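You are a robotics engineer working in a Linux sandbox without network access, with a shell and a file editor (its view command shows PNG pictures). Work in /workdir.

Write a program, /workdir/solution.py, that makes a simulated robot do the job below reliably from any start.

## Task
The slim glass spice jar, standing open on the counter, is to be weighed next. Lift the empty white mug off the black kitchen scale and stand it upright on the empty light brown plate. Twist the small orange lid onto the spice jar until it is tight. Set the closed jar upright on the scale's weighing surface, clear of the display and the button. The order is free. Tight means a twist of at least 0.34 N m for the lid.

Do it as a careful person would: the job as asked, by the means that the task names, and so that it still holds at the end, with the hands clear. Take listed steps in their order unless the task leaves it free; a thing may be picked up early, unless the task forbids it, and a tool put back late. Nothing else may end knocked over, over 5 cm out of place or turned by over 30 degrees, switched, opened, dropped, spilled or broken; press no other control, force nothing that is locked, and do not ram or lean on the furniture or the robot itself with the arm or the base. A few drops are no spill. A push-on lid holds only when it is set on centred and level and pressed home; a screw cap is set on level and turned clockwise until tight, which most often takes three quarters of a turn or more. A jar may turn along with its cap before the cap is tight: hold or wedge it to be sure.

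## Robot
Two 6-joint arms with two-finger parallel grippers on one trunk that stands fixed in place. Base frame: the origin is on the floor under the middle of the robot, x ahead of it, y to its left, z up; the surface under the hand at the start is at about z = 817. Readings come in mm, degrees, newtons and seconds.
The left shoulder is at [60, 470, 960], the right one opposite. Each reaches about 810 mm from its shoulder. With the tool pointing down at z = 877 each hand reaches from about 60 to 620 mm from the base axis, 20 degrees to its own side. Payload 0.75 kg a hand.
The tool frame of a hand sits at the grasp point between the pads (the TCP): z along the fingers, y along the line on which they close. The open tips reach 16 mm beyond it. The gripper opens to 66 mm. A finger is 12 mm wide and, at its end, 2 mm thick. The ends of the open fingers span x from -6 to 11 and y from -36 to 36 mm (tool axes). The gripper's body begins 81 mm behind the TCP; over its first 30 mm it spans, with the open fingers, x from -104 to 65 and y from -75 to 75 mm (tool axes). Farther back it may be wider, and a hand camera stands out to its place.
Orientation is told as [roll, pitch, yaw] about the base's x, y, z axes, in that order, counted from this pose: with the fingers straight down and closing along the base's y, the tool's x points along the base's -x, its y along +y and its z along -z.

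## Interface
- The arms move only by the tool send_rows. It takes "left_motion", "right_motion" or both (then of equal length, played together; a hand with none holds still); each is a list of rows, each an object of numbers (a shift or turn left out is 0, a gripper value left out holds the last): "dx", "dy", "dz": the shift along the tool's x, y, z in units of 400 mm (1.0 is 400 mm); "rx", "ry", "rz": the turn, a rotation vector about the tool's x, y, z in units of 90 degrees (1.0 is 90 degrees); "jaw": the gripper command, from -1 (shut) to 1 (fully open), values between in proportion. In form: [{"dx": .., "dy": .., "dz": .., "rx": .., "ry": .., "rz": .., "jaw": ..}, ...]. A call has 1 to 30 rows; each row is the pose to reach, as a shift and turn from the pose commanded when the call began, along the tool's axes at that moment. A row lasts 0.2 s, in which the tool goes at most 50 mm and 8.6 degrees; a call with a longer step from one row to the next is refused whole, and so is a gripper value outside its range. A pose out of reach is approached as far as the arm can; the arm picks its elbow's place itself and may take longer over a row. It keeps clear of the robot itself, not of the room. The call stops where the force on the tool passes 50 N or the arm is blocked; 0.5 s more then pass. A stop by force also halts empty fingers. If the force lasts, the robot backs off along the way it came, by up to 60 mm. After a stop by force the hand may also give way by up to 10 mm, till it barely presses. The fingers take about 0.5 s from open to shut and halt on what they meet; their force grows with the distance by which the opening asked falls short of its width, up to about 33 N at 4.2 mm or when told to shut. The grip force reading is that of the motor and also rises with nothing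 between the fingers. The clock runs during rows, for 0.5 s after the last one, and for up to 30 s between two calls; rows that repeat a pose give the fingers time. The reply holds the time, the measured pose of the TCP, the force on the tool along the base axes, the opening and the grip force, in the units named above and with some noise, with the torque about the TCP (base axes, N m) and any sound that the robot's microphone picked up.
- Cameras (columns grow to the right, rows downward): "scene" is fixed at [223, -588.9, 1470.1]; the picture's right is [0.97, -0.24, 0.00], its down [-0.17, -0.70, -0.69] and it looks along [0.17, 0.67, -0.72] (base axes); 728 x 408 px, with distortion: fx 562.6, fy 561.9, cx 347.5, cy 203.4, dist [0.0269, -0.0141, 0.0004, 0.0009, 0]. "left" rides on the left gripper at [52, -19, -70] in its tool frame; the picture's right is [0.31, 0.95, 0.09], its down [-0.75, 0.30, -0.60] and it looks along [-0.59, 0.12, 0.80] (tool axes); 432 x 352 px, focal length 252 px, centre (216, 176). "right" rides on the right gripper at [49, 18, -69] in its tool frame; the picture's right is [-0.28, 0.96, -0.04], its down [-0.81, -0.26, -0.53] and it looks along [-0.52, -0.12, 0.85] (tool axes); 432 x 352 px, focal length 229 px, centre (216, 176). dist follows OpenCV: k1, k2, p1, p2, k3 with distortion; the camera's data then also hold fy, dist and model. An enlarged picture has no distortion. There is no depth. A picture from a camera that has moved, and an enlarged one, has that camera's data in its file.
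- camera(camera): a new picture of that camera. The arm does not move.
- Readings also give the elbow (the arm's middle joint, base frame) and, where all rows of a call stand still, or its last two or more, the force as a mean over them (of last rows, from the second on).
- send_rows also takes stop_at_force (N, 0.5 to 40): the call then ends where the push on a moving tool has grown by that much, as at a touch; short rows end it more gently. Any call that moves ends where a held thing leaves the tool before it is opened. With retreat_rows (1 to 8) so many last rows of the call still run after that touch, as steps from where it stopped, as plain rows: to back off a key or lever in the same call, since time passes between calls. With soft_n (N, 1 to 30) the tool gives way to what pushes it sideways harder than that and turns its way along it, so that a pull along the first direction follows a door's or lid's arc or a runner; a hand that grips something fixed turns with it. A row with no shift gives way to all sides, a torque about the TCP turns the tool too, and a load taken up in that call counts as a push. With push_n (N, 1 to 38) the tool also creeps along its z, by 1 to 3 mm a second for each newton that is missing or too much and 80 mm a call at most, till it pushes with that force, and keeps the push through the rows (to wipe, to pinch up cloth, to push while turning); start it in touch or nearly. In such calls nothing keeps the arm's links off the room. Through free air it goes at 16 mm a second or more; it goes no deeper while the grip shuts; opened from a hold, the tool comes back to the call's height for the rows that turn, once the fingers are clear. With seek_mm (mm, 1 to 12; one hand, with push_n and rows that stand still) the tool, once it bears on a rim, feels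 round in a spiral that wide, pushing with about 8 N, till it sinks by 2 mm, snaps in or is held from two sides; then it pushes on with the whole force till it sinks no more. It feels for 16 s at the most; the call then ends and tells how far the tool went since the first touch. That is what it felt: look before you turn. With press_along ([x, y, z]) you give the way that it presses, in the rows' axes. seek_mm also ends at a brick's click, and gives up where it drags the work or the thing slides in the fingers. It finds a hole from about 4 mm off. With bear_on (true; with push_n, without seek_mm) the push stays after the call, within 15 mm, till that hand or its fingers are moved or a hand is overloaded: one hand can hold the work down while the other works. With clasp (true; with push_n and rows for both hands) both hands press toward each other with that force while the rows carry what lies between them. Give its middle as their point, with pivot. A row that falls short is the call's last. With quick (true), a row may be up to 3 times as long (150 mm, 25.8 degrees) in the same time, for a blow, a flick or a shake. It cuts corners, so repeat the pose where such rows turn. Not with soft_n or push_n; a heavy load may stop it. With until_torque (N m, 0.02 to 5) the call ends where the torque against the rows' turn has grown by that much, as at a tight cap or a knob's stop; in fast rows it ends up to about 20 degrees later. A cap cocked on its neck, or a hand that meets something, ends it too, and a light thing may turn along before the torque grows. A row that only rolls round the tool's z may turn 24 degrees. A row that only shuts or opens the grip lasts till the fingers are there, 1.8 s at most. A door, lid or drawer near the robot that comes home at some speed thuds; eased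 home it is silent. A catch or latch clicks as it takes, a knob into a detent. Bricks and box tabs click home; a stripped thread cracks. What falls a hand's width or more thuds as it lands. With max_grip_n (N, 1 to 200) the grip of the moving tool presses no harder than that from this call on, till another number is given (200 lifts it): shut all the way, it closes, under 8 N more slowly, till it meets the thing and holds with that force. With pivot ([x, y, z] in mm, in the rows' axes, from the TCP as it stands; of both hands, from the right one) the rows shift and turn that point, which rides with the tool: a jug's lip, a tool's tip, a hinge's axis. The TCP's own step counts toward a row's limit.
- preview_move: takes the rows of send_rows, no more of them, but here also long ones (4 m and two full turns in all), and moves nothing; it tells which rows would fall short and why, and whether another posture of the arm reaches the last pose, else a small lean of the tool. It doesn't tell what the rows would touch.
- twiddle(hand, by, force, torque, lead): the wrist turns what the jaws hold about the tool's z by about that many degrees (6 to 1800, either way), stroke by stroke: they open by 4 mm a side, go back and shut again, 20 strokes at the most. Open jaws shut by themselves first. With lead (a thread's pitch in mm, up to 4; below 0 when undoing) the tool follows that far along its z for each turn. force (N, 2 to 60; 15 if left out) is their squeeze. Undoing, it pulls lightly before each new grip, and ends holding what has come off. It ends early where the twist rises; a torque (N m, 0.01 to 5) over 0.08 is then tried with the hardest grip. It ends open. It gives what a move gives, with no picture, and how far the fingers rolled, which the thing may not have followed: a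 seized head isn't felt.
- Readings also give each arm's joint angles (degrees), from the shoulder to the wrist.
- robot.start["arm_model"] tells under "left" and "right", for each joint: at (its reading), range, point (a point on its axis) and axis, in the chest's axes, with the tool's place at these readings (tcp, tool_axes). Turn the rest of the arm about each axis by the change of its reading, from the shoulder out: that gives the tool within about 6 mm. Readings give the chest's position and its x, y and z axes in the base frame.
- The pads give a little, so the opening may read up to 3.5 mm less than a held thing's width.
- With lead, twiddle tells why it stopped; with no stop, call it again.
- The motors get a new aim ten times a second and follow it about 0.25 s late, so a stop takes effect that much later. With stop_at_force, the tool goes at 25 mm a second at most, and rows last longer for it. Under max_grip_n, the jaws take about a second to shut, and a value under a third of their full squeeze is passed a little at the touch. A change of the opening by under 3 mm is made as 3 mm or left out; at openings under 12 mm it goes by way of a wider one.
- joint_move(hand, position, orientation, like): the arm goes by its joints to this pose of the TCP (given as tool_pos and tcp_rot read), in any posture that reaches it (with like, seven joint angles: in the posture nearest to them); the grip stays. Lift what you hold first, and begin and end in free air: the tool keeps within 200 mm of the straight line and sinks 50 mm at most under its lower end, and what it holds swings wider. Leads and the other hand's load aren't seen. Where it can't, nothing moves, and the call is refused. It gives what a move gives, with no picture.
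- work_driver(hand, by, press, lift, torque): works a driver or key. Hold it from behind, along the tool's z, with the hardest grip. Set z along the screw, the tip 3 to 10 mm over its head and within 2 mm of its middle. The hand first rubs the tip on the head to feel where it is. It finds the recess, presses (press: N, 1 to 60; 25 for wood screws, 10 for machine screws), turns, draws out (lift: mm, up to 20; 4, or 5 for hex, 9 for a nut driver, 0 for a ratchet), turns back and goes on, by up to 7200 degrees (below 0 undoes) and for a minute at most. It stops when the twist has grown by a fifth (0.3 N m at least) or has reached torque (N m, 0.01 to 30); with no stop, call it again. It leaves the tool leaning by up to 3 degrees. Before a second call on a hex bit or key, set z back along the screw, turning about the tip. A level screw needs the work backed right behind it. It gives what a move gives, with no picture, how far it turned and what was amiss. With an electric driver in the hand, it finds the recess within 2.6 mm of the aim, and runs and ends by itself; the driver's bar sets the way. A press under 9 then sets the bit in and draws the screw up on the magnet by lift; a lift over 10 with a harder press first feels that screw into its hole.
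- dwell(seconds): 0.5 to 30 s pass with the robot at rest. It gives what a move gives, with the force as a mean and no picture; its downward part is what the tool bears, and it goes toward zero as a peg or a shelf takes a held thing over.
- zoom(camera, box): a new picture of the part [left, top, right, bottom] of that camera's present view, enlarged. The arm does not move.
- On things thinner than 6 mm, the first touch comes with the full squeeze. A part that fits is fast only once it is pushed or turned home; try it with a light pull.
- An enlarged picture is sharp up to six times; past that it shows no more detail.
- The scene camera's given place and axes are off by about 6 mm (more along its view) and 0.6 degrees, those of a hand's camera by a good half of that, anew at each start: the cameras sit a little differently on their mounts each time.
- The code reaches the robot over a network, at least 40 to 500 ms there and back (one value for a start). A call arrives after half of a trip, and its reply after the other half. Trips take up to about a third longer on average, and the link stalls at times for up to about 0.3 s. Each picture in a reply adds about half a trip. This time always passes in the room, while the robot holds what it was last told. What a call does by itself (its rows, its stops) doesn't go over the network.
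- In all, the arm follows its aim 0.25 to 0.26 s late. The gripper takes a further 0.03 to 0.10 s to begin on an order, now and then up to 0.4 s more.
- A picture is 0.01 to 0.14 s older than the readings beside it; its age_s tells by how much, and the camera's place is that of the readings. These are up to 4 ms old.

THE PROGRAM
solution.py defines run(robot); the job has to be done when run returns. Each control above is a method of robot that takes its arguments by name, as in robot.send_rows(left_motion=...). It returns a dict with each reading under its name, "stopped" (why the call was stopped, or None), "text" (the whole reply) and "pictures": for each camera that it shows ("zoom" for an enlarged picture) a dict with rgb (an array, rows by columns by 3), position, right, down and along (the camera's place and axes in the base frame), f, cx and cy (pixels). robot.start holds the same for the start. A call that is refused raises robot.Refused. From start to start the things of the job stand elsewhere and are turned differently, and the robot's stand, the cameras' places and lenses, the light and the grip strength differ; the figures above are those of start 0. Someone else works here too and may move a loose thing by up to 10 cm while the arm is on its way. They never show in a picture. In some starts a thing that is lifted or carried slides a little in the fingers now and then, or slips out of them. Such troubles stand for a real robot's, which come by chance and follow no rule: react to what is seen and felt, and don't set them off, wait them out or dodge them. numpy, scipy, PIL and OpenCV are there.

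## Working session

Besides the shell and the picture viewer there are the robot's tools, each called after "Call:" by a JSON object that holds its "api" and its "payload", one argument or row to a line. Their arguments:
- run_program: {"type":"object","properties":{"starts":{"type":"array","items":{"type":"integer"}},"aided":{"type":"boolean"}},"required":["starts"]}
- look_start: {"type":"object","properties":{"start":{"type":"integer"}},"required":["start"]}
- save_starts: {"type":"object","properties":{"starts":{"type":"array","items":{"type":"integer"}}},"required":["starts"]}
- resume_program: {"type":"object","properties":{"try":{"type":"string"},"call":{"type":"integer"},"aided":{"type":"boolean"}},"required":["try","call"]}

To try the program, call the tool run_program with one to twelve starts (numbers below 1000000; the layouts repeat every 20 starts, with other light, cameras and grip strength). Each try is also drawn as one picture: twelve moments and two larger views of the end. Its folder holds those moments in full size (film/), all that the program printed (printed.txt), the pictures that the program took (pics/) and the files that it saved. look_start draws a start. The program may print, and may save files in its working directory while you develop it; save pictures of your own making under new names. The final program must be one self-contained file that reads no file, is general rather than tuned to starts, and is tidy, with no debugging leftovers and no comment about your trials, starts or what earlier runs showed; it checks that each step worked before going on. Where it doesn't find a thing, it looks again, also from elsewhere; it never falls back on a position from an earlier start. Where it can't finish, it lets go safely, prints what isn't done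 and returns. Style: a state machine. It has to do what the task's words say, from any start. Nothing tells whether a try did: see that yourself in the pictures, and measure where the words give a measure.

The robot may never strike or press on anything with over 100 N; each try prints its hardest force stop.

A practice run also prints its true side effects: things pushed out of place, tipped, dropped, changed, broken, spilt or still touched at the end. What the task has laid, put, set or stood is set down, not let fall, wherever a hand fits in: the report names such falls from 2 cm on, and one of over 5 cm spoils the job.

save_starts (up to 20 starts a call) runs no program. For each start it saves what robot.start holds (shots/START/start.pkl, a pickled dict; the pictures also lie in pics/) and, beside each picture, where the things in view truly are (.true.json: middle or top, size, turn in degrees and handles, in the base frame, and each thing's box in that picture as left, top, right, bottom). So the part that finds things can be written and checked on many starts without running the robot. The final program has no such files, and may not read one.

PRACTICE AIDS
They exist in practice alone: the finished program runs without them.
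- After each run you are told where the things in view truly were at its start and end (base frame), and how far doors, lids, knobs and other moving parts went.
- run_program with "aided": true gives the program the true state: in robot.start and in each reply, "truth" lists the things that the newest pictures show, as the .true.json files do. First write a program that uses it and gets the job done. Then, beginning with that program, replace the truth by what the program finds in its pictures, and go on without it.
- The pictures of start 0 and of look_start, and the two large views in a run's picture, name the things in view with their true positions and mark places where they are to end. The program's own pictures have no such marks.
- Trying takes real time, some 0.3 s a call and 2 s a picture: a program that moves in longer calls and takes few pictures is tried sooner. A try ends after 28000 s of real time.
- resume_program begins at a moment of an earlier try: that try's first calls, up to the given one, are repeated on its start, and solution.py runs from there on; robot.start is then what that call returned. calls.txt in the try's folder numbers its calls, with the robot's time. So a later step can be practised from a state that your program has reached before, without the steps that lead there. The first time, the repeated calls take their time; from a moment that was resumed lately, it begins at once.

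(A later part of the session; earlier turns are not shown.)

Call:
{"api": "run_program", "payload": {
  "starts": [110,111,112,113,114,115,116,117,118,119]
}}

```text
start 110: the program ran to its end; ended at 388 s after 287 calls; force stops 0; side effects: none; picture: runs/026_start110/film.png
truly, at the start (base frame, mm): enamel mug middle [451.0, 85.0, 878.0], turned 87.0 degrees; plate top [408.0, 315.0, 829.0], turned -149.0 degrees; spice jar middle [341.0, -67.0, 870.0], turned -127.0 degrees; kitchen scale tare button middle [343.0, 20.0, 839.0], slid to -0.0 (shut 0.0, open 2.0); kitchen scale middle [432.0, 70.0, 829.0], turned -93.0 degrees; plate middle [408.0, 315.0, 832.0], turned -149.0 degrees; teaspoon middle [600.0, 39.0, 827.0], turned 117.0 degrees; lid middle [521.0, -152.0, 829.0], turned 55.0 degrees; toaster cancel button middle [715.0, 40.0, 858.0], slid to -0.0 (shut 0.0, open 2.0); enamel mug middle [639.0, -156.0, 860.0], turned 154.0 degrees
truly, at the end (base frame, mm): enamel mug middle [412.0, 326.0, 869.0], turned 88.0 degrees; plate top [408.0, 315.0, 829.0], turned -149.0 degrees; spice jar middle [454.0, 89.0, 888.0], turned -115.0 degrees; kitchen scale pan top [460.0, 113.0, 838.0], turned -98.0 degrees; plate middle [408.0, 315.0, 832.0], turned -149.0 degrees; lid middle [454.0, 89.0, 933.0], turned 172.0 degrees; dish brush middle [395.0, -605.0, 840.0], turned 98.0 degrees; kitchen scale tare button middle [350.0, 73.0, 839.0], slid to -0.0 (shut 0.0, open 2.0); kitchen scale middle [442.0, 116.0, 829.0], turned -98.0 degrees; measuring jug middle [595.0, 556.0, 893.0], turned -134.0 degrees
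truly, parts that move: kitchen scale tare button slides from 0 (shut) to 2 (open) mm: -0 at the start, -0 to -0 on the way, -0 at the end; toaster cancel button slides from 0 (shut) to 2 (open) mm: -0 at the start, -0 to -0 on the way, -0 at the end; toaster browning dial turns from 0 (shut) to 250 (open) degrees: 100 at the start, 100 to 100 on the way, 100 at the end; utensil drawer slides from 0 (shut) to 380 (open) mm: 0 at the start, 0 to 0 on the way, 0 at the end; kettle switch turns from 0 (shut) to 14 (open) degrees: 0 at the start, 0 to 0 on the way, 0 at the end; timer dial turns from 0 (shut) to 355 (open) degrees: 0 at the start, 0 to 0 on the way, 0 at the end; toaster lever slides from 0 (shut) to 76 (open) mm: -0 at the start, -0 to -0 on the way, -0 at the end; lunch box lid turns from 0 (shut) to 105 (open) degrees: -0 at the start, -0 to -0 on the way, -0 at the end
The job is done.

start 111: the program ran to its end; ended at 235 s after 201 calls; force stops 0; side effects: none; picture: runs/026_start111/film.png
truly, at the start (base frame, mm): enamel mug middle [475.0, -1.0, 886.0], turned 88.0 degrees; plate top [524.0, 223.0, 837.0], turned 93.0 degrees; spice jar middle [365.0, -150.0, 878.0], turned 104.0 degrees; kitchen scale pan top [474.0, -16.0, 846.0], turned -92.0 degrees; kitchen scale tare button middle [369.0, -68.0, 847.0], slid to -0.0 (shut 0.0, open 2.0); kitchen scale middle [456.0, -16.0, 837.0], turned -92.0 degrees; lid middle [552.0, -210.0, 837.0], turned 62.0 degrees; plate middle [524.0, 223.0, 840.0], turned 93.0 degrees; enamel mug middle [664.0, -246.0, 868.0], turned 148.0 degrees; enamel mug middle [663.0, -371.0, 868.0], turned -142.0 degrees; teaspoon middle [672.0, -42.0, 835.0], turned 59.0 degrees;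 dish brush middle [381.0, -622.0, 848.0], turned 100.0 degrees; toaster browning dial middle [756.0, -119.0, 866.0], turned to 100.0 degrees (shut 0.0, open 250.0); utensil drawer middle [571.0, -173.0, 644.0], slid to 0.0 (shut 0.0, open 380.0)
truly, at the end (base frame, mm): enamel mug middle [529.0, 227.0, 877.0], turned 79.0 degrees; plate top [524.0, 223.0, 837.0], turned 93.0 degrees; spice jar middle [474.0, -17.0, 896.0], turned 101.0 degrees; kitchen scale pan top [474.0, -16.0, 846.0], turned -92.0 degrees; dish brush middle [381.0, -622.0, 848.0], turned 100.0 degrees; plate middle [524.0, 223.0, 840.0], turned 93.0 degrees; kitchen scale tare button middle [369.0, -68.0, 847.0], slid to -0.0 (shut 0.0, open 2.0); lid middle [474.0, -17.0, 941.0], turned 166.0 degrees; kitchen scale middle [456.0, -16.0, 837.0], turned -92.0 degrees
truly, parts that move: kitchen scale tare button slides from 0 (shut) to 2 (open) mm: -0 at the start, -0 to -0 on the way, -0 at the end; toaster browning dial turns from 0 (shut) to 250 (open) degrees: 100 at the start, 100 to 100 on the way, 100 at the end; utensil drawer slides from 0 (shut) to 380 (open) mm: 0 at the start, 0 to 0 on the way, 0 at the end; toaster cancel button slides from 0 (shut) to 2 (open) mm: -0 at the start, -0 to -0 on the way, -0 at the end; toaster lever slides from 0 (shut) to 76 (open) mm: -0 at the start, -0 to -0 on the way, -0 at the end; timer dial turns from 0 (shut) to 355 (open) degrees: 0 at the start, 0 to 0 on the way, 0 at the end; kettle switch turns from 0 (shut) to 14 (open) degrees: 0 at the start, 0 to 0 on the way, 0 at the end
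The job is done.

start 112: the program ran to its end; ended at 326 s after 229 calls; force stops 0; side effects: none; picture: runs/026_start112/film.png
truly, at the start (base frame, mm): enamel mug middle [419.0, 74.0, 874.0], turned 98.0 degrees; plate top [359.0, 333.0, 825.0], turned -132.0 degrees; spice jar middle [405.0, -68.0, 866.0], turned -30.0 degrees; kitchen scale tare button middle [326.0, -10.0, 836.0], slid to -0.0 (shut 0.0, open 2.0); kitchen scale middle [404.0, 56.0, 825.0], turned -82.0 degrees; lid middle [520.0, -89.0, 825.0], turned 152.0 degrees; plate middle [359.0, 333.0, 828.0], turned -132.0 degrees; teaspoon middle [583.0, -1.0, 824.0], turned 106.0 degrees; enamel mug middle [635.0, -145.0, 856.0], turned 157.0 degrees; enamel mug middle [655.0, -269.0, 856.0], turned -133.0 degrees; toaster browning dial middle [706.0, -6.0, 854.0], turned to 100.0 degrees (shut 0.0, open 250.0); toaster cancel button middle [702.0, 54.0, 854.0], slid to -0.0 (shut 0.0, open 2.0); utensil drawer middle [532.0, -88.0, 633.0], slid to 0.0 (shut 0.0, open 380.0)
truly, at the end (base frame, mm): enamel mug middle [357.0, 345.0, 865.0], turned 101.0 degrees; spice jar middle [423.0, 57.0, 884.0], turned -31.0 degrees; kitchen scale pan top [422.0, 59.0, 834.0], turned -82.0 degrees; plate middle [359.0, 333.0, 828.0], turned -132.0 degrees; lid middle [423.0, 57.0, 929.0], turned -5.0 degrees; dish brush middle [410.0, -619.0, 836.0], turned 91.0 degrees; kitchen scale middle [404.0, 56.0, 825.0], turned -82.0 degrees; kitchen scale tare button middle [326.0, -10.0, 836.0], slid to -0.0 (shut 0.0, open 2.0); measuring jug middle [553.0, 569.0, 889.0], turned -18.0 degrees
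truly, parts that move: kitchen scale tare button slides from 0 (shut) to 2 (open) mm: -0 at the start, -0 to -0 on the way, -0 at the end; toaster browning dial turns from 0 (shut) to 250 (open) degrees: 100 at the start, 100 to 100 on the way, 100 at the end; toaster cancel button slides from 0 (shut) to 2 (open) mm: -0 at the start, -0 to -0 on the way, -0 at the end; utensil drawer slides from 0 (shut) to 380 (open) mm: 0 at the start, 0 to 0 on the way, 0 at the end; kettle switch turns from 0 (shut) to 14 (open) degrees: 0 at the start, 0 to 0 on the way, 0 at the end; toaster lever slides from 0 (shut) to 76 (open) mm: -0 at the start, -0 to -0 on the way, -0 at the end; timer dial turns from 0 (shut) to 355 (open) degrees: 0 at the start, 0 to 0 on the way, 0 at the end; middle galley drawer slides from 0 (shut) to 380 (open) mm: 0 at the start, 0 to 0 on the way, 0 at the end
The job is done.

start 113: the program ran to its end; ended at 230 s after 181 calls; force stops 0; side effects: none; picture: runs/026_start113/film.png
truly, at the start (base frame, mm): enamel mug middle [466.0, 47.0, 888.0], turned 75.0 degrees; plate top [500.0, 259.0, 839.0], turned 79.0 degrees; spice jar middle [364.0, -116.0, 880.0], turned -159.0 degrees; kitchen scale tare button middle [347.0, 7.0, 849.0], slid to -0.0 (shut 0.0, open 2.0); kitchen scale middle [445.0, 37.0, 839.0], turned -105.0 degrees; lid middle [452.0, -133.0, 839.0], turned 92.0 degrees; plate middle [500.0, 259.0, 842.0], turned 79.0 degrees; teaspoon middle [613.0, -76.0, 837.0], turned 108.0 degrees
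truly, at the end (base frame, mm): enamel mug middle [503.0, 272.0, 879.0], turned 78.0 degrees; spice jar middle [461.0, 30.0, 898.0], turned -163.0 degrees; kitchen scale pan top [462.0, 32.0, 848.0], turned -105.0 degrees; plate middle [500.0, 259.0, 842.0], turned 79.0 degrees; dish brush middle [353.0, -654.0, 850.0], turned 102.0 degrees; lid middle [461.0, 30.0, 942.0], turned -125.0 degrees; kitchen scale tare button middle [347.0, 7.0, 849.0], slid to -0.0 (shut 0.0, open 2.0); kitchen scale middle [445.0, 37.0, 839.0], turned -105.0 degrees; enamel mug middle [631.0, -349.0, 870.0], turned -141.0 degrees; enamel mug middle [629.0, -224.0, 870.0], turned 149.0 degrees
truly, parts that move: kitchen scale tare button slides from 0 (shut) to 2 (open) mm: -0 at the start, -0 to -0 on the way, -0 at the end; toaster browning dial turns from 0 (shut) to 250 (open) degrees: 100 at the start, 100 to 100 on the way, 100 at the end; toaster cancel button slides from 0 (shut) to 2 (open) mm: -0 at the start, -0 to -0 on the way, -0 at the end; utensil drawer slides from 0 (shut) to 380 (open) mm: 0 at the start, 0 to 0 on the way, 0 at the end; toaster lever slides from 0 (shut) to 76 (open) mm: -0 at the start, -0 to -0 on the way, -0 at the end; kettle switch turns from 0 (shut) to 14 (open) degrees: 0 at the start, 0 to 0 on the way, 0 at the end; timer dial turns from 0 (shut) to 355 (open) degrees: 0 at the start, 0 to 0 on the way, 0 at the end; right hob knob turns from 0 (shut) to 175 (open) degrees: 0 at the start, 0 to 0 on the way, 0 at the end
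The job is done.

start 114: the program ran to its end; ended at 226 s after 193 calls; force stops 0; side effects: none; picture: runs/026_start114/film.png
truly, at the start (base frame, mm): enamel mug middle [408.0, -35.0, 887.0], turned 85.0 degrees; plate top [366.0, 180.0, 838.0], turned 79.0 degrees; spice jar middle [278.0, -186.0, 879.0], turned -40.0 degrees; kitchen scale middle [389.0, -49.0, 838.0], turned -95.0 degrees; plate middle [366.0, 180.0, 841.0], turned 79.0 degrees; lid middle [444.0, -256.0, 838.0], turned 55.0 degrees; kitchen scale tare button middle [298.0, -95.0, 849.0], slid to -0.0 (shut 0.0, open 2.0); enamel mug middle [577.0, -288.0, 869.0], turned 147.0 degrees; enamel mug middle [576.0, -413.0, 869.0], turned -143.0 degrees; teaspoon middle [548.0, -79.0, 837.0], turned 79.0 degrees; toaster browning dial middle [669.0, -162.0, 867.0], turned to 100.0 degrees (shut 0.0, open 250.0); toaster cancel button middle [675.0, -102.0, 867.0], slid to -0.0 (shut 0.0, open 2.0); kettle switch middle [770.0, -280.0, 867.0], turned to 0.0 degrees (shut 0.0, open 14.0); kettle lid middle [817.0, -379.0, 1044.0], turned to -0.0 degrees (shut 0.0, open 82.0); toaster lever middle [779.0, -137.0, 956.0], slid to -0.0 (shut 0.0, open 76.0); timer dial middle [718.0, 238.0, 877.0], turned to 0.0 degrees (shut 0.0, open 355.0)
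truly, at the end (base frame, mm): enamel mug middle [365.0, 195.0, 878.0], turned 90.0 degrees; spice jar middle [403.0, -49.0, 897.0], turned -40.0 degrees; kitchen scale pan top [407.0, -50.0, 847.0], turned -95.0 degrees; plate middle [367.0, 179.0, 841.0], turned 79.0 degrees; kitchen scale tare button middle [298.0, -95.0, 849.0], slid to -0.0 (shut 0.0, open 2.0); lid middle [403.0, -49.0, 942.0], turned 161.0 degrees; enamel mug middle [577.0, -288.0, 869.0], turned 147.0 degrees; enamel mug middle [576.0, -413.0, 869.0], turned -143.0 degrees; kitchen scale middle [389.0, -49.0, 838.0], turned -95.0 degrees; measuring jug middle [592.0, 435.0, 902.0], turned -124.0 degrees
truly, parts that move: kitchen scale tare button slides from 0 (shut) to 2 (open) mm: -0 at the start, -0 to -0 on the way, -0 at the end; toaster browning dial turns from 0 (shut) to 250 (open) degrees: 100 at the start, 100 to 100 on the way, 100 at the end; toaster cancel button slides from 0 (shut) to 2 (open) mm: -0 at the start, -0 to -0 on the way, -0 at the end; kettle switch turns from 0 (shut) to 14 (open) degrees: 0 at the start, 0 to 0 on the way, 0 at the end; kettle lid turns from 0 (shut) to 82 (open) degrees: -0 at the start, -0 to -0 on the way, -0 at the end; toaster lever slides from 0 (shut) to 76 (open) mm: -0 at the start, -0 to -0 on the way, -0 at the end; timer dial turns from 0 (shut) to 355 (open) degrees: 0 at the start, 0 to 0 on the way, 0 at the end; utensil drawer slides from 0 (shut) to 380 (open) mm: 0 at the start, 0 to 0 on the way, 0 at the end
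The job is done.

start 115: the program ran to its end; ended at 239 s after 201 calls; force stops 0; side effects: none; picture: runs/026_start115/film.png
truly, at the start (base frame, mm): enamel mug middle [478.0, -5.0, 887.0], turned 90.0 degrees; plate top [527.0, 235.0, 838.0], turned 13.0 degrees; spice jar middle [349.0, -147.0, 879.0], turned 119.0 degrees; lid middle [445.0, -191.0, 838.0], turned 83.0 degrees; kitchen scale tare button middle [374.0, -74.0, 848.0], slid to -0.0 (shut 0.0, open 2.0); kitchen scale middle [460.0, -20.0, 838.0], turned -90.0 degrees; plate middle [527.0, 235.0, 841.0], turned 13.0 degrees; enamel mug middle [639.0, -252.0, 869.0], turned 146.0 degrees; enamel mug middle [634.0, -377.0, 869.0], turned -144.0 degrees; teaspoon middle [651.0, -70.0, 836.0], turned 76.0 degrees; toaster browning dial middle [734.0, -128.0, 867.0], turned to 100.0 degrees (shut 0.0, open 250.0); utensil drawer middle [548.0, -176.0, 645.0], slid to 0.0 (shut 0.0, open 380.0); toaster cancel button middle [743.0, -69.0, 867.0], slid to -0.0 (shut 0.0, open 2.0)
truly, at the end (base frame, mm): enamel mug middle [531.0, 251.0, 878.0], turned 90.0 degrees; plate top [527.0, 235.0, 838.0], turned 13.0 degrees; spice jar middle [482.0, -25.0, 897.0], turned 119.0 degrees; kitchen scale pan top [478.0, -20.0, 847.0], turned -90.0 degrees; kitchen scale tare button middle [374.0, -74.0, 848.0], slid to -0.0 (shut 0.0, open 2.0); plate middle [527.0, 235.0, 841.0], turned 13.0 degrees; dish brush middle [349.0, -691.0, 849.0], turned 85.0 degrees; lid middle [482.0, -25.0, 942.0], turned 158.0 degrees; enamel mug middle [634.0, -377.0, 869.0], turned -144.0 degrees; kitchen scale middle [460.0, -20.0, 838.0], turned -90.0 degrees; enamel mug middle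 [639.0, -252.0, 869.0], turned 146.0 degrees
truly, parts that move: kitchen scale tare button slides from 0 (shut) to 2 (open) mm: -0 at the start, -0 to -0 on the way, -0 at the end; toaster browning dial turns from 0 (shut) to 250 (open) degrees: 100 at the start, 100 to 100 on the way, 100 at the end; utensil drawer slides from 0 (shut) to 380 (open) mm: 0 at the start, 0 to 0 on the way, 0 at the end; toaster cancel button slides from 0 (shut) to 2 (open) mm: -0 at the start, -0 to -0 on the way, -0 at the end; toaster lever slides from 0 (shut) to 76 (open) mm: -0 at the start, -0 to -0 on the way, -0 at the end; kettle switch turns from 0 (shut) to 14 (open) degrees: 0 at the start, 0 to 0 on the way, 0 at the end; timer dial turns from 0 (shut) to 355 (open) degrees: 0 at the start, 0 to 0 on the way, 0 at the end
The job is done.

start 116: the program ran to its end; ended at 282 s after 225 calls; force stops 0; side effects: none; picture: runs/026_start116/film.png
truly, at the start (base frame, mm): enamel mug middle [448.0, -2.0, 878.0], turned 85.0 degrees; plate top [422.0, 193.0, 829.0], turned -76.0 degrees; spice jar middle [347.0, -152.0, 870.0], turned 86.0 degrees; kitchen scale tare button middle [338.0, -63.0, 839.0], slid to -0.0 (shut 0.0, open 2.0); kitchen scale middle [429.0, -16.0, 829.0], turned -95.0 degrees; plate middle [422.0, 193.0, 832.0], turned -76.0 degrees; lid middle [499.0, -267.0, 829.0], turned 64.0 degrees; enamel mug middle [607.0, -289.0, 860.0], turned 146.0 degrees; teaspoon middle [622.0, -124.0, 827.0], turned 93.0 degrees
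truly, at the end (base frame, mm): enamel mug middle [428.0, 203.0, 869.0], turned 79.0 degrees; spice jar middle [448.0, -19.0, 888.0], turned 72.0 degrees; kitchen scale pan top [447.0, -17.0, 838.0], turned -95.0 degrees; plate middle [425.0, 190.0, 832.0], turned -76.0 degrees; kitchen scale tare button middle [338.0, -63.0, 839.0], slid to -0.0 (shut 0.0, open 2.0); lid middle [448.0, -19.0, 933.0], turned 92.0 degrees; enamel mug middle [603.0, -414.0, 860.0], turned -144.0 degrees; enamel mug middle [607.0, -289.0, 860.0], turned 146.0 degrees; kitchen scale middle [429.0, -16.0, 829.0], turned -95.0 degrees; dish brush middle [310.0, -737.0, 840.0], turned 89.0 degrees
truly, parts that move: kitchen scale tare button slides from 0 (shut) to 2 (open) mm: -0 at the start, -0 to -0 on the way, -0 at the end; toaster browning dial turns from 0 (shut) to 250 (open) degrees: 100 at the start, 100 to 100 on the way, 100 at the end; toaster cancel button slides from 0 (shut) to 2 (open) mm: -0 at the start, -0 to -0 on the way, -0 at the end; toaster lever slides from 0 (shut) to 76 (open) mm: -0 at the start, -0 to -0 on the way, -0 at the end; kettle switch turns from 0 (shut) to 14 (open) degrees: 0 at the start, 0 to 0 on the way, 0 at the end; utensil drawer slides from 0 (shut) to 380 (open) mm: 0 at the start, 0 to 0 on the way, 0 at the end; timer dial turns from 0 (shut) to 355 (open) degrees: 0 at the start, 0 to 0 on the way, 0 at the end
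The job is done.

start 117: the program ran to its end; ended at 299 s after 229 calls; force stops 0; side effects: none; picture: runs/026_start117/film.png
truly, at the start (base frame, mm): enamel mug middle [422.0, 37.0, 881.0], turned 87.0 degrees; plate top [476.0, 295.0, 832.0], turned 97.0 degrees; spice jar middle [393.0, -100.0, 873.0], turned 177.0 degrees; kitchen scale tare button middle [315.0, -28.0, 842.0], slid to -0.0 (shut 0.0, open 2.0); kitchen scale middle [404.0, 23.0, 832.0], turned -93.0 degrees; lid middle [501.0, -141.0, 832.0], turned 148.0 degrees; plate middle [476.0, 295.0, 835.0], turned 97.0 degrees; teaspoon middle [587.0, -61.0, 830.0], turned 96.0 degrees; enamel mug middle [620.0, -196.0, 863.0], turned 156.0 degrees; toaster browning dial middle [693.0, -58.0, 861.0], turned to 100.0 degrees (shut 0.0, open 250.0); enamel mug middle [637.0, -320.0, 863.0], turned -134.0 degrees; toaster cancel button middle [691.0, 2.0, 861.0], slid to -0.0 (shut 0.0, open 2.0)
truly, at the end (base frame, mm): enamel mug middle [475.0, 305.0, 872.0], turned 89.0 degrees; plate top [480.0, 293.0, 832.0], turned 97.0 degrees; spice jar middle [423.0, 20.0, 891.0], turned 160.0 degrees; kitchen scale pan top [422.0, 22.0, 841.0], turned -93.0 degrees; plate middle [480.0, 293.0, 835.0], turned 97.0 degrees; lid middle [423.0, 20.0, 935.0], turned -67.0 degrees; measuring jug middle [493.0, 558.0, 895.0], turned -119.0 degrees; kitchen scale tare button middle [315.0, -28.0, 842.0], slid to -0.0 (shut 0.0, open 2.0); dish brush middle [389.0, -664.0, 843.0], turned 93.0 degrees; kitchen scale middle [404.0, 23.0, 832.0], turned -93.0 degrees; enamel mug middle [637.0, -320.0, 863.0], turned -134.0 degrees; enamel mug middle [620.0, -196.0, 863.0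], turned 156.0 degrees
truly, parts that move: kitchen scale tare button slides from 0 (shut) to 2 (open) mm: -0 at the start, -0 to -0 on the way, -0 at the end; toaster browning dial turns from 0 (shut) to 250 (open) degrees: 100 at the start, 100 to 100 on the way, 100 at the end; toaster cancel button slides from 0 (shut) to 2 (open) mm: -0 at the start, -0 to -0 on the way, -0 at the end; toaster lever slides from 0 (shut) to 76 (open) mm: -0 at the start, -0 to -0 on the way, -0 at the end; kettle switch turns from 0 (shut) to 14 (open) degrees: 0 at the start, 0 to 0 on the way, 0 at the end; kettle lid turns from 0 (shut) to 82 (open) degrees: -0 at the start, -0 to -0 on the way, -0 at the end; timer dial turns from 0 (shut) to 355 (open) degrees: 0 at the start, 0 to 0 on the way, 0 at the end; right hob knob turns from 0 (shut) to 175 (open) degrees: 0 at the start, 0 to 0 on the way, 0 at the end
The job is done.

start 118: the program ran to its end; ended at 273 s after 228 calls; force stops 0; side effects: none; picture: runs/026_start118/film.png
truly, at the start (base frame, mm): enamel mug middle [471.0, 19.0, 873.0], turned 89.0 degrees; plate top [538.0, 250.0, 824.0], turned -9.0 degrees; spice jar middle [428.0, -151.0, 865.0], turned 160.0 degrees; kitchen scale tare button middle [366.0, -50.0, 834.0], slid to -0.0 (shut 0.0, open 2.0); kitchen scale middle [453.0, 4.0, 824.0], turned -91.0 degrees; lid middle [486.0, -203.0, 824.0], turned 137.0 degrees; plate middle [538.0, 250.0, 827.0], turned -9.0 degrees; teaspoon middle [645.0, -103.0, 822.0], turned 135.0 degrees; enamel mug middle [664.0, -242.0, 855.0], turned 147.0 degrees
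truly, at the end (base frame, mm): enamel mug middle [539.0, 264.0, 864.0], turned 91.0 degrees; spice jar middle [469.0, 1.0, 883.0], turned 161.0 degrees; kitchen scale pan top [471.0, 4.0, 833.0], turned -91.0 degrees; dish brush middle [388.0, -631.0, 835.0], turned 91.0 degrees; plate middle [540.0, 249.0, 827.0], turned -9.0 degrees; kitchen scale tare button middle [366.0, -50.0, 834.0], slid to -0.0 (shut 0.0, open 2.0); lid middle [469.0, 1.0, 928.0], turned -108.0 degrees; kitchen scale middle [453.0, 4.0, 824.0], turned -91.0 degrees
truly, parts that move: kitchen scale tare button slides from 0 (shut) to 2 (open) mm: -0 at the start, -0 to -0 on the way, -0 at the end; toaster browning dial turns from 0 (shut) to 250 (open) degrees: 100 at the start, 100 to 100 on the way, 100 at the end; toaster cancel button slides from 0 (shut) to 2 (open) mm: -0 at the start, -0 to -0 on the way, -0 at the end; utensil drawer slides from 0 (shut) to 380 (open) mm: 0 at the start, 0 to 0 on the way, 0 at the end; toaster lever slides from 0 (shut) to 76 (open) mm: -0 at the start, -0 to -0 on the way, -0 at the end; kettle switch turns from 0 (shut) to 14 (open) degrees: 0 at the start, 0 to 0 on the way, 0 at the end; timer dial turns from 0 (shut) to 355 (open) degrees: 0 at the start, 0 to 0 on the way, 0 at the end
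The job is done.

start 119: the program ran to its end; ended at 234 s after 191 calls; force stops 0; side effects: none; picture: runs/026_start119/film.png
truly, at the start (base frame, mm): enamel mug middle [484.0, 37.0, 880.0], turned 81.0 degrees; plate top [568.0, 295.0, 830.0], turned -177.0 degrees; spice jar middle [402.0, -110.0, 872.0], turned 75.0 degrees; kitchen scale tare button middle [370.0, -16.0, 841.0], slid to -0.0 (shut 0.0, open 2.0); lid middle [485.0, -116.0, 831.0], turned 62.0 degrees; kitchen scale middle [464.0, 25.0, 831.0], turned -99.0 degrees; tea towel middle [28.0, 807.0, 951.0], its own corners [[175.0, 817.0, 833.0], [-109.0, 825.0, 837.0], [-107.0, 800.0, 840.0], [168.0, 789.0, 843.0]], 7% lying open; measuring jug middle [646.0, 565.0, 894.0], turned -50.0 degrees; enamel mug middle [658.0, -212.0, 862.0], turned 147.0 degrees; teaspoon middle [651.0, -49.0, 829.0], turned 34.0 degrees; enamel mug middle [657.0, -337.0, 862.0], turned -143.0 degrees; slice of bread middle [718.0, 729.0, 838.0]; side plate middle [715.0, 726.0, 832.0], turned -93.0 degrees
truly, at the end (base frame, mm): enamel mug middle [567.0, 309.0, 870.0], turned 83.0 degrees; spice jar middle [481.0, 20.0, 890.0], turned 75.0 degrees; kitchen scale pan top [481.0, 22.0, 840.0], turned -99.0 degrees; dish brush middle [356.0, -605.0, 841.0], turned 90.0 degrees; plate middle [568.0, 295.0, 833.0], turned -177.0 degrees; kitchen scale tare button middle [370.0, -16.0, 841.0], slid to -0.0 (shut 0.0, open 2.0); lid middle [481.0, 20.0, 934.0], turned 167.0 degrees; kitchen scale middle [464.0, 25.0, 831.0], turned -99.0 degrees; enamel mug middle [657.0, -337.0, 862.0], turned -143.0 degrees
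truly, parts that move: kitchen scale tare button slides from 0 (shut) to 2 (open) mm: -0 at the start, -0 to -0 on the way, -0 at the end; toaster browning dial turns from 0 (shut) to 250 (open) degrees: 100 at the start, 100 to 100 on the way, 100 at the end; toaster cancel button slides from 0 (shut) to 2 (open) mm: -0 at the start, -0 to -0 on the way, -0 at the end; utensil drawer slides from 0 (shut) to 380 (open) mm: 0 at the start, 0 to 0 on the way, 0 at the end; kettle switch turns from 0 (shut) to 14 (open) degrees: 0 at the start, 0 to 0 on the way, 0 at the end; toaster lever slides from 0 (shut) to 76 (open) mm: -0 at the start, -0 to -0 on the way, -0 at the end; timer dial turns from 0 (shut) to 355 (open) degrees: 0 at the start, 0 to 0 on the way, 0 at the end; right hob knob turns from 0 (shut) to 175 (open) degrees: 0 at the start, 0 to 0 on the way, 0 at the end
The job is done.
```

```bash
cd /workdir; ls runs | tail -15; ls runs/026_start110; cat runs/026_start110/printed.txt; wc -l runs/026_start110/calls.txt; wc -l solution.py
```

```text
025_start84
025_start86
025_start87
025_start88
025_start89
026_start110
026_start111
026_start112
026_start113
026_start114
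026_start115
026_start116
026_start117
026_start118
026_start119
calls.txt
film
film.png
pics
printed.txt
solution.py
The job is done.
287 runs/026_start110/calls.txt
1517 solution.py
```

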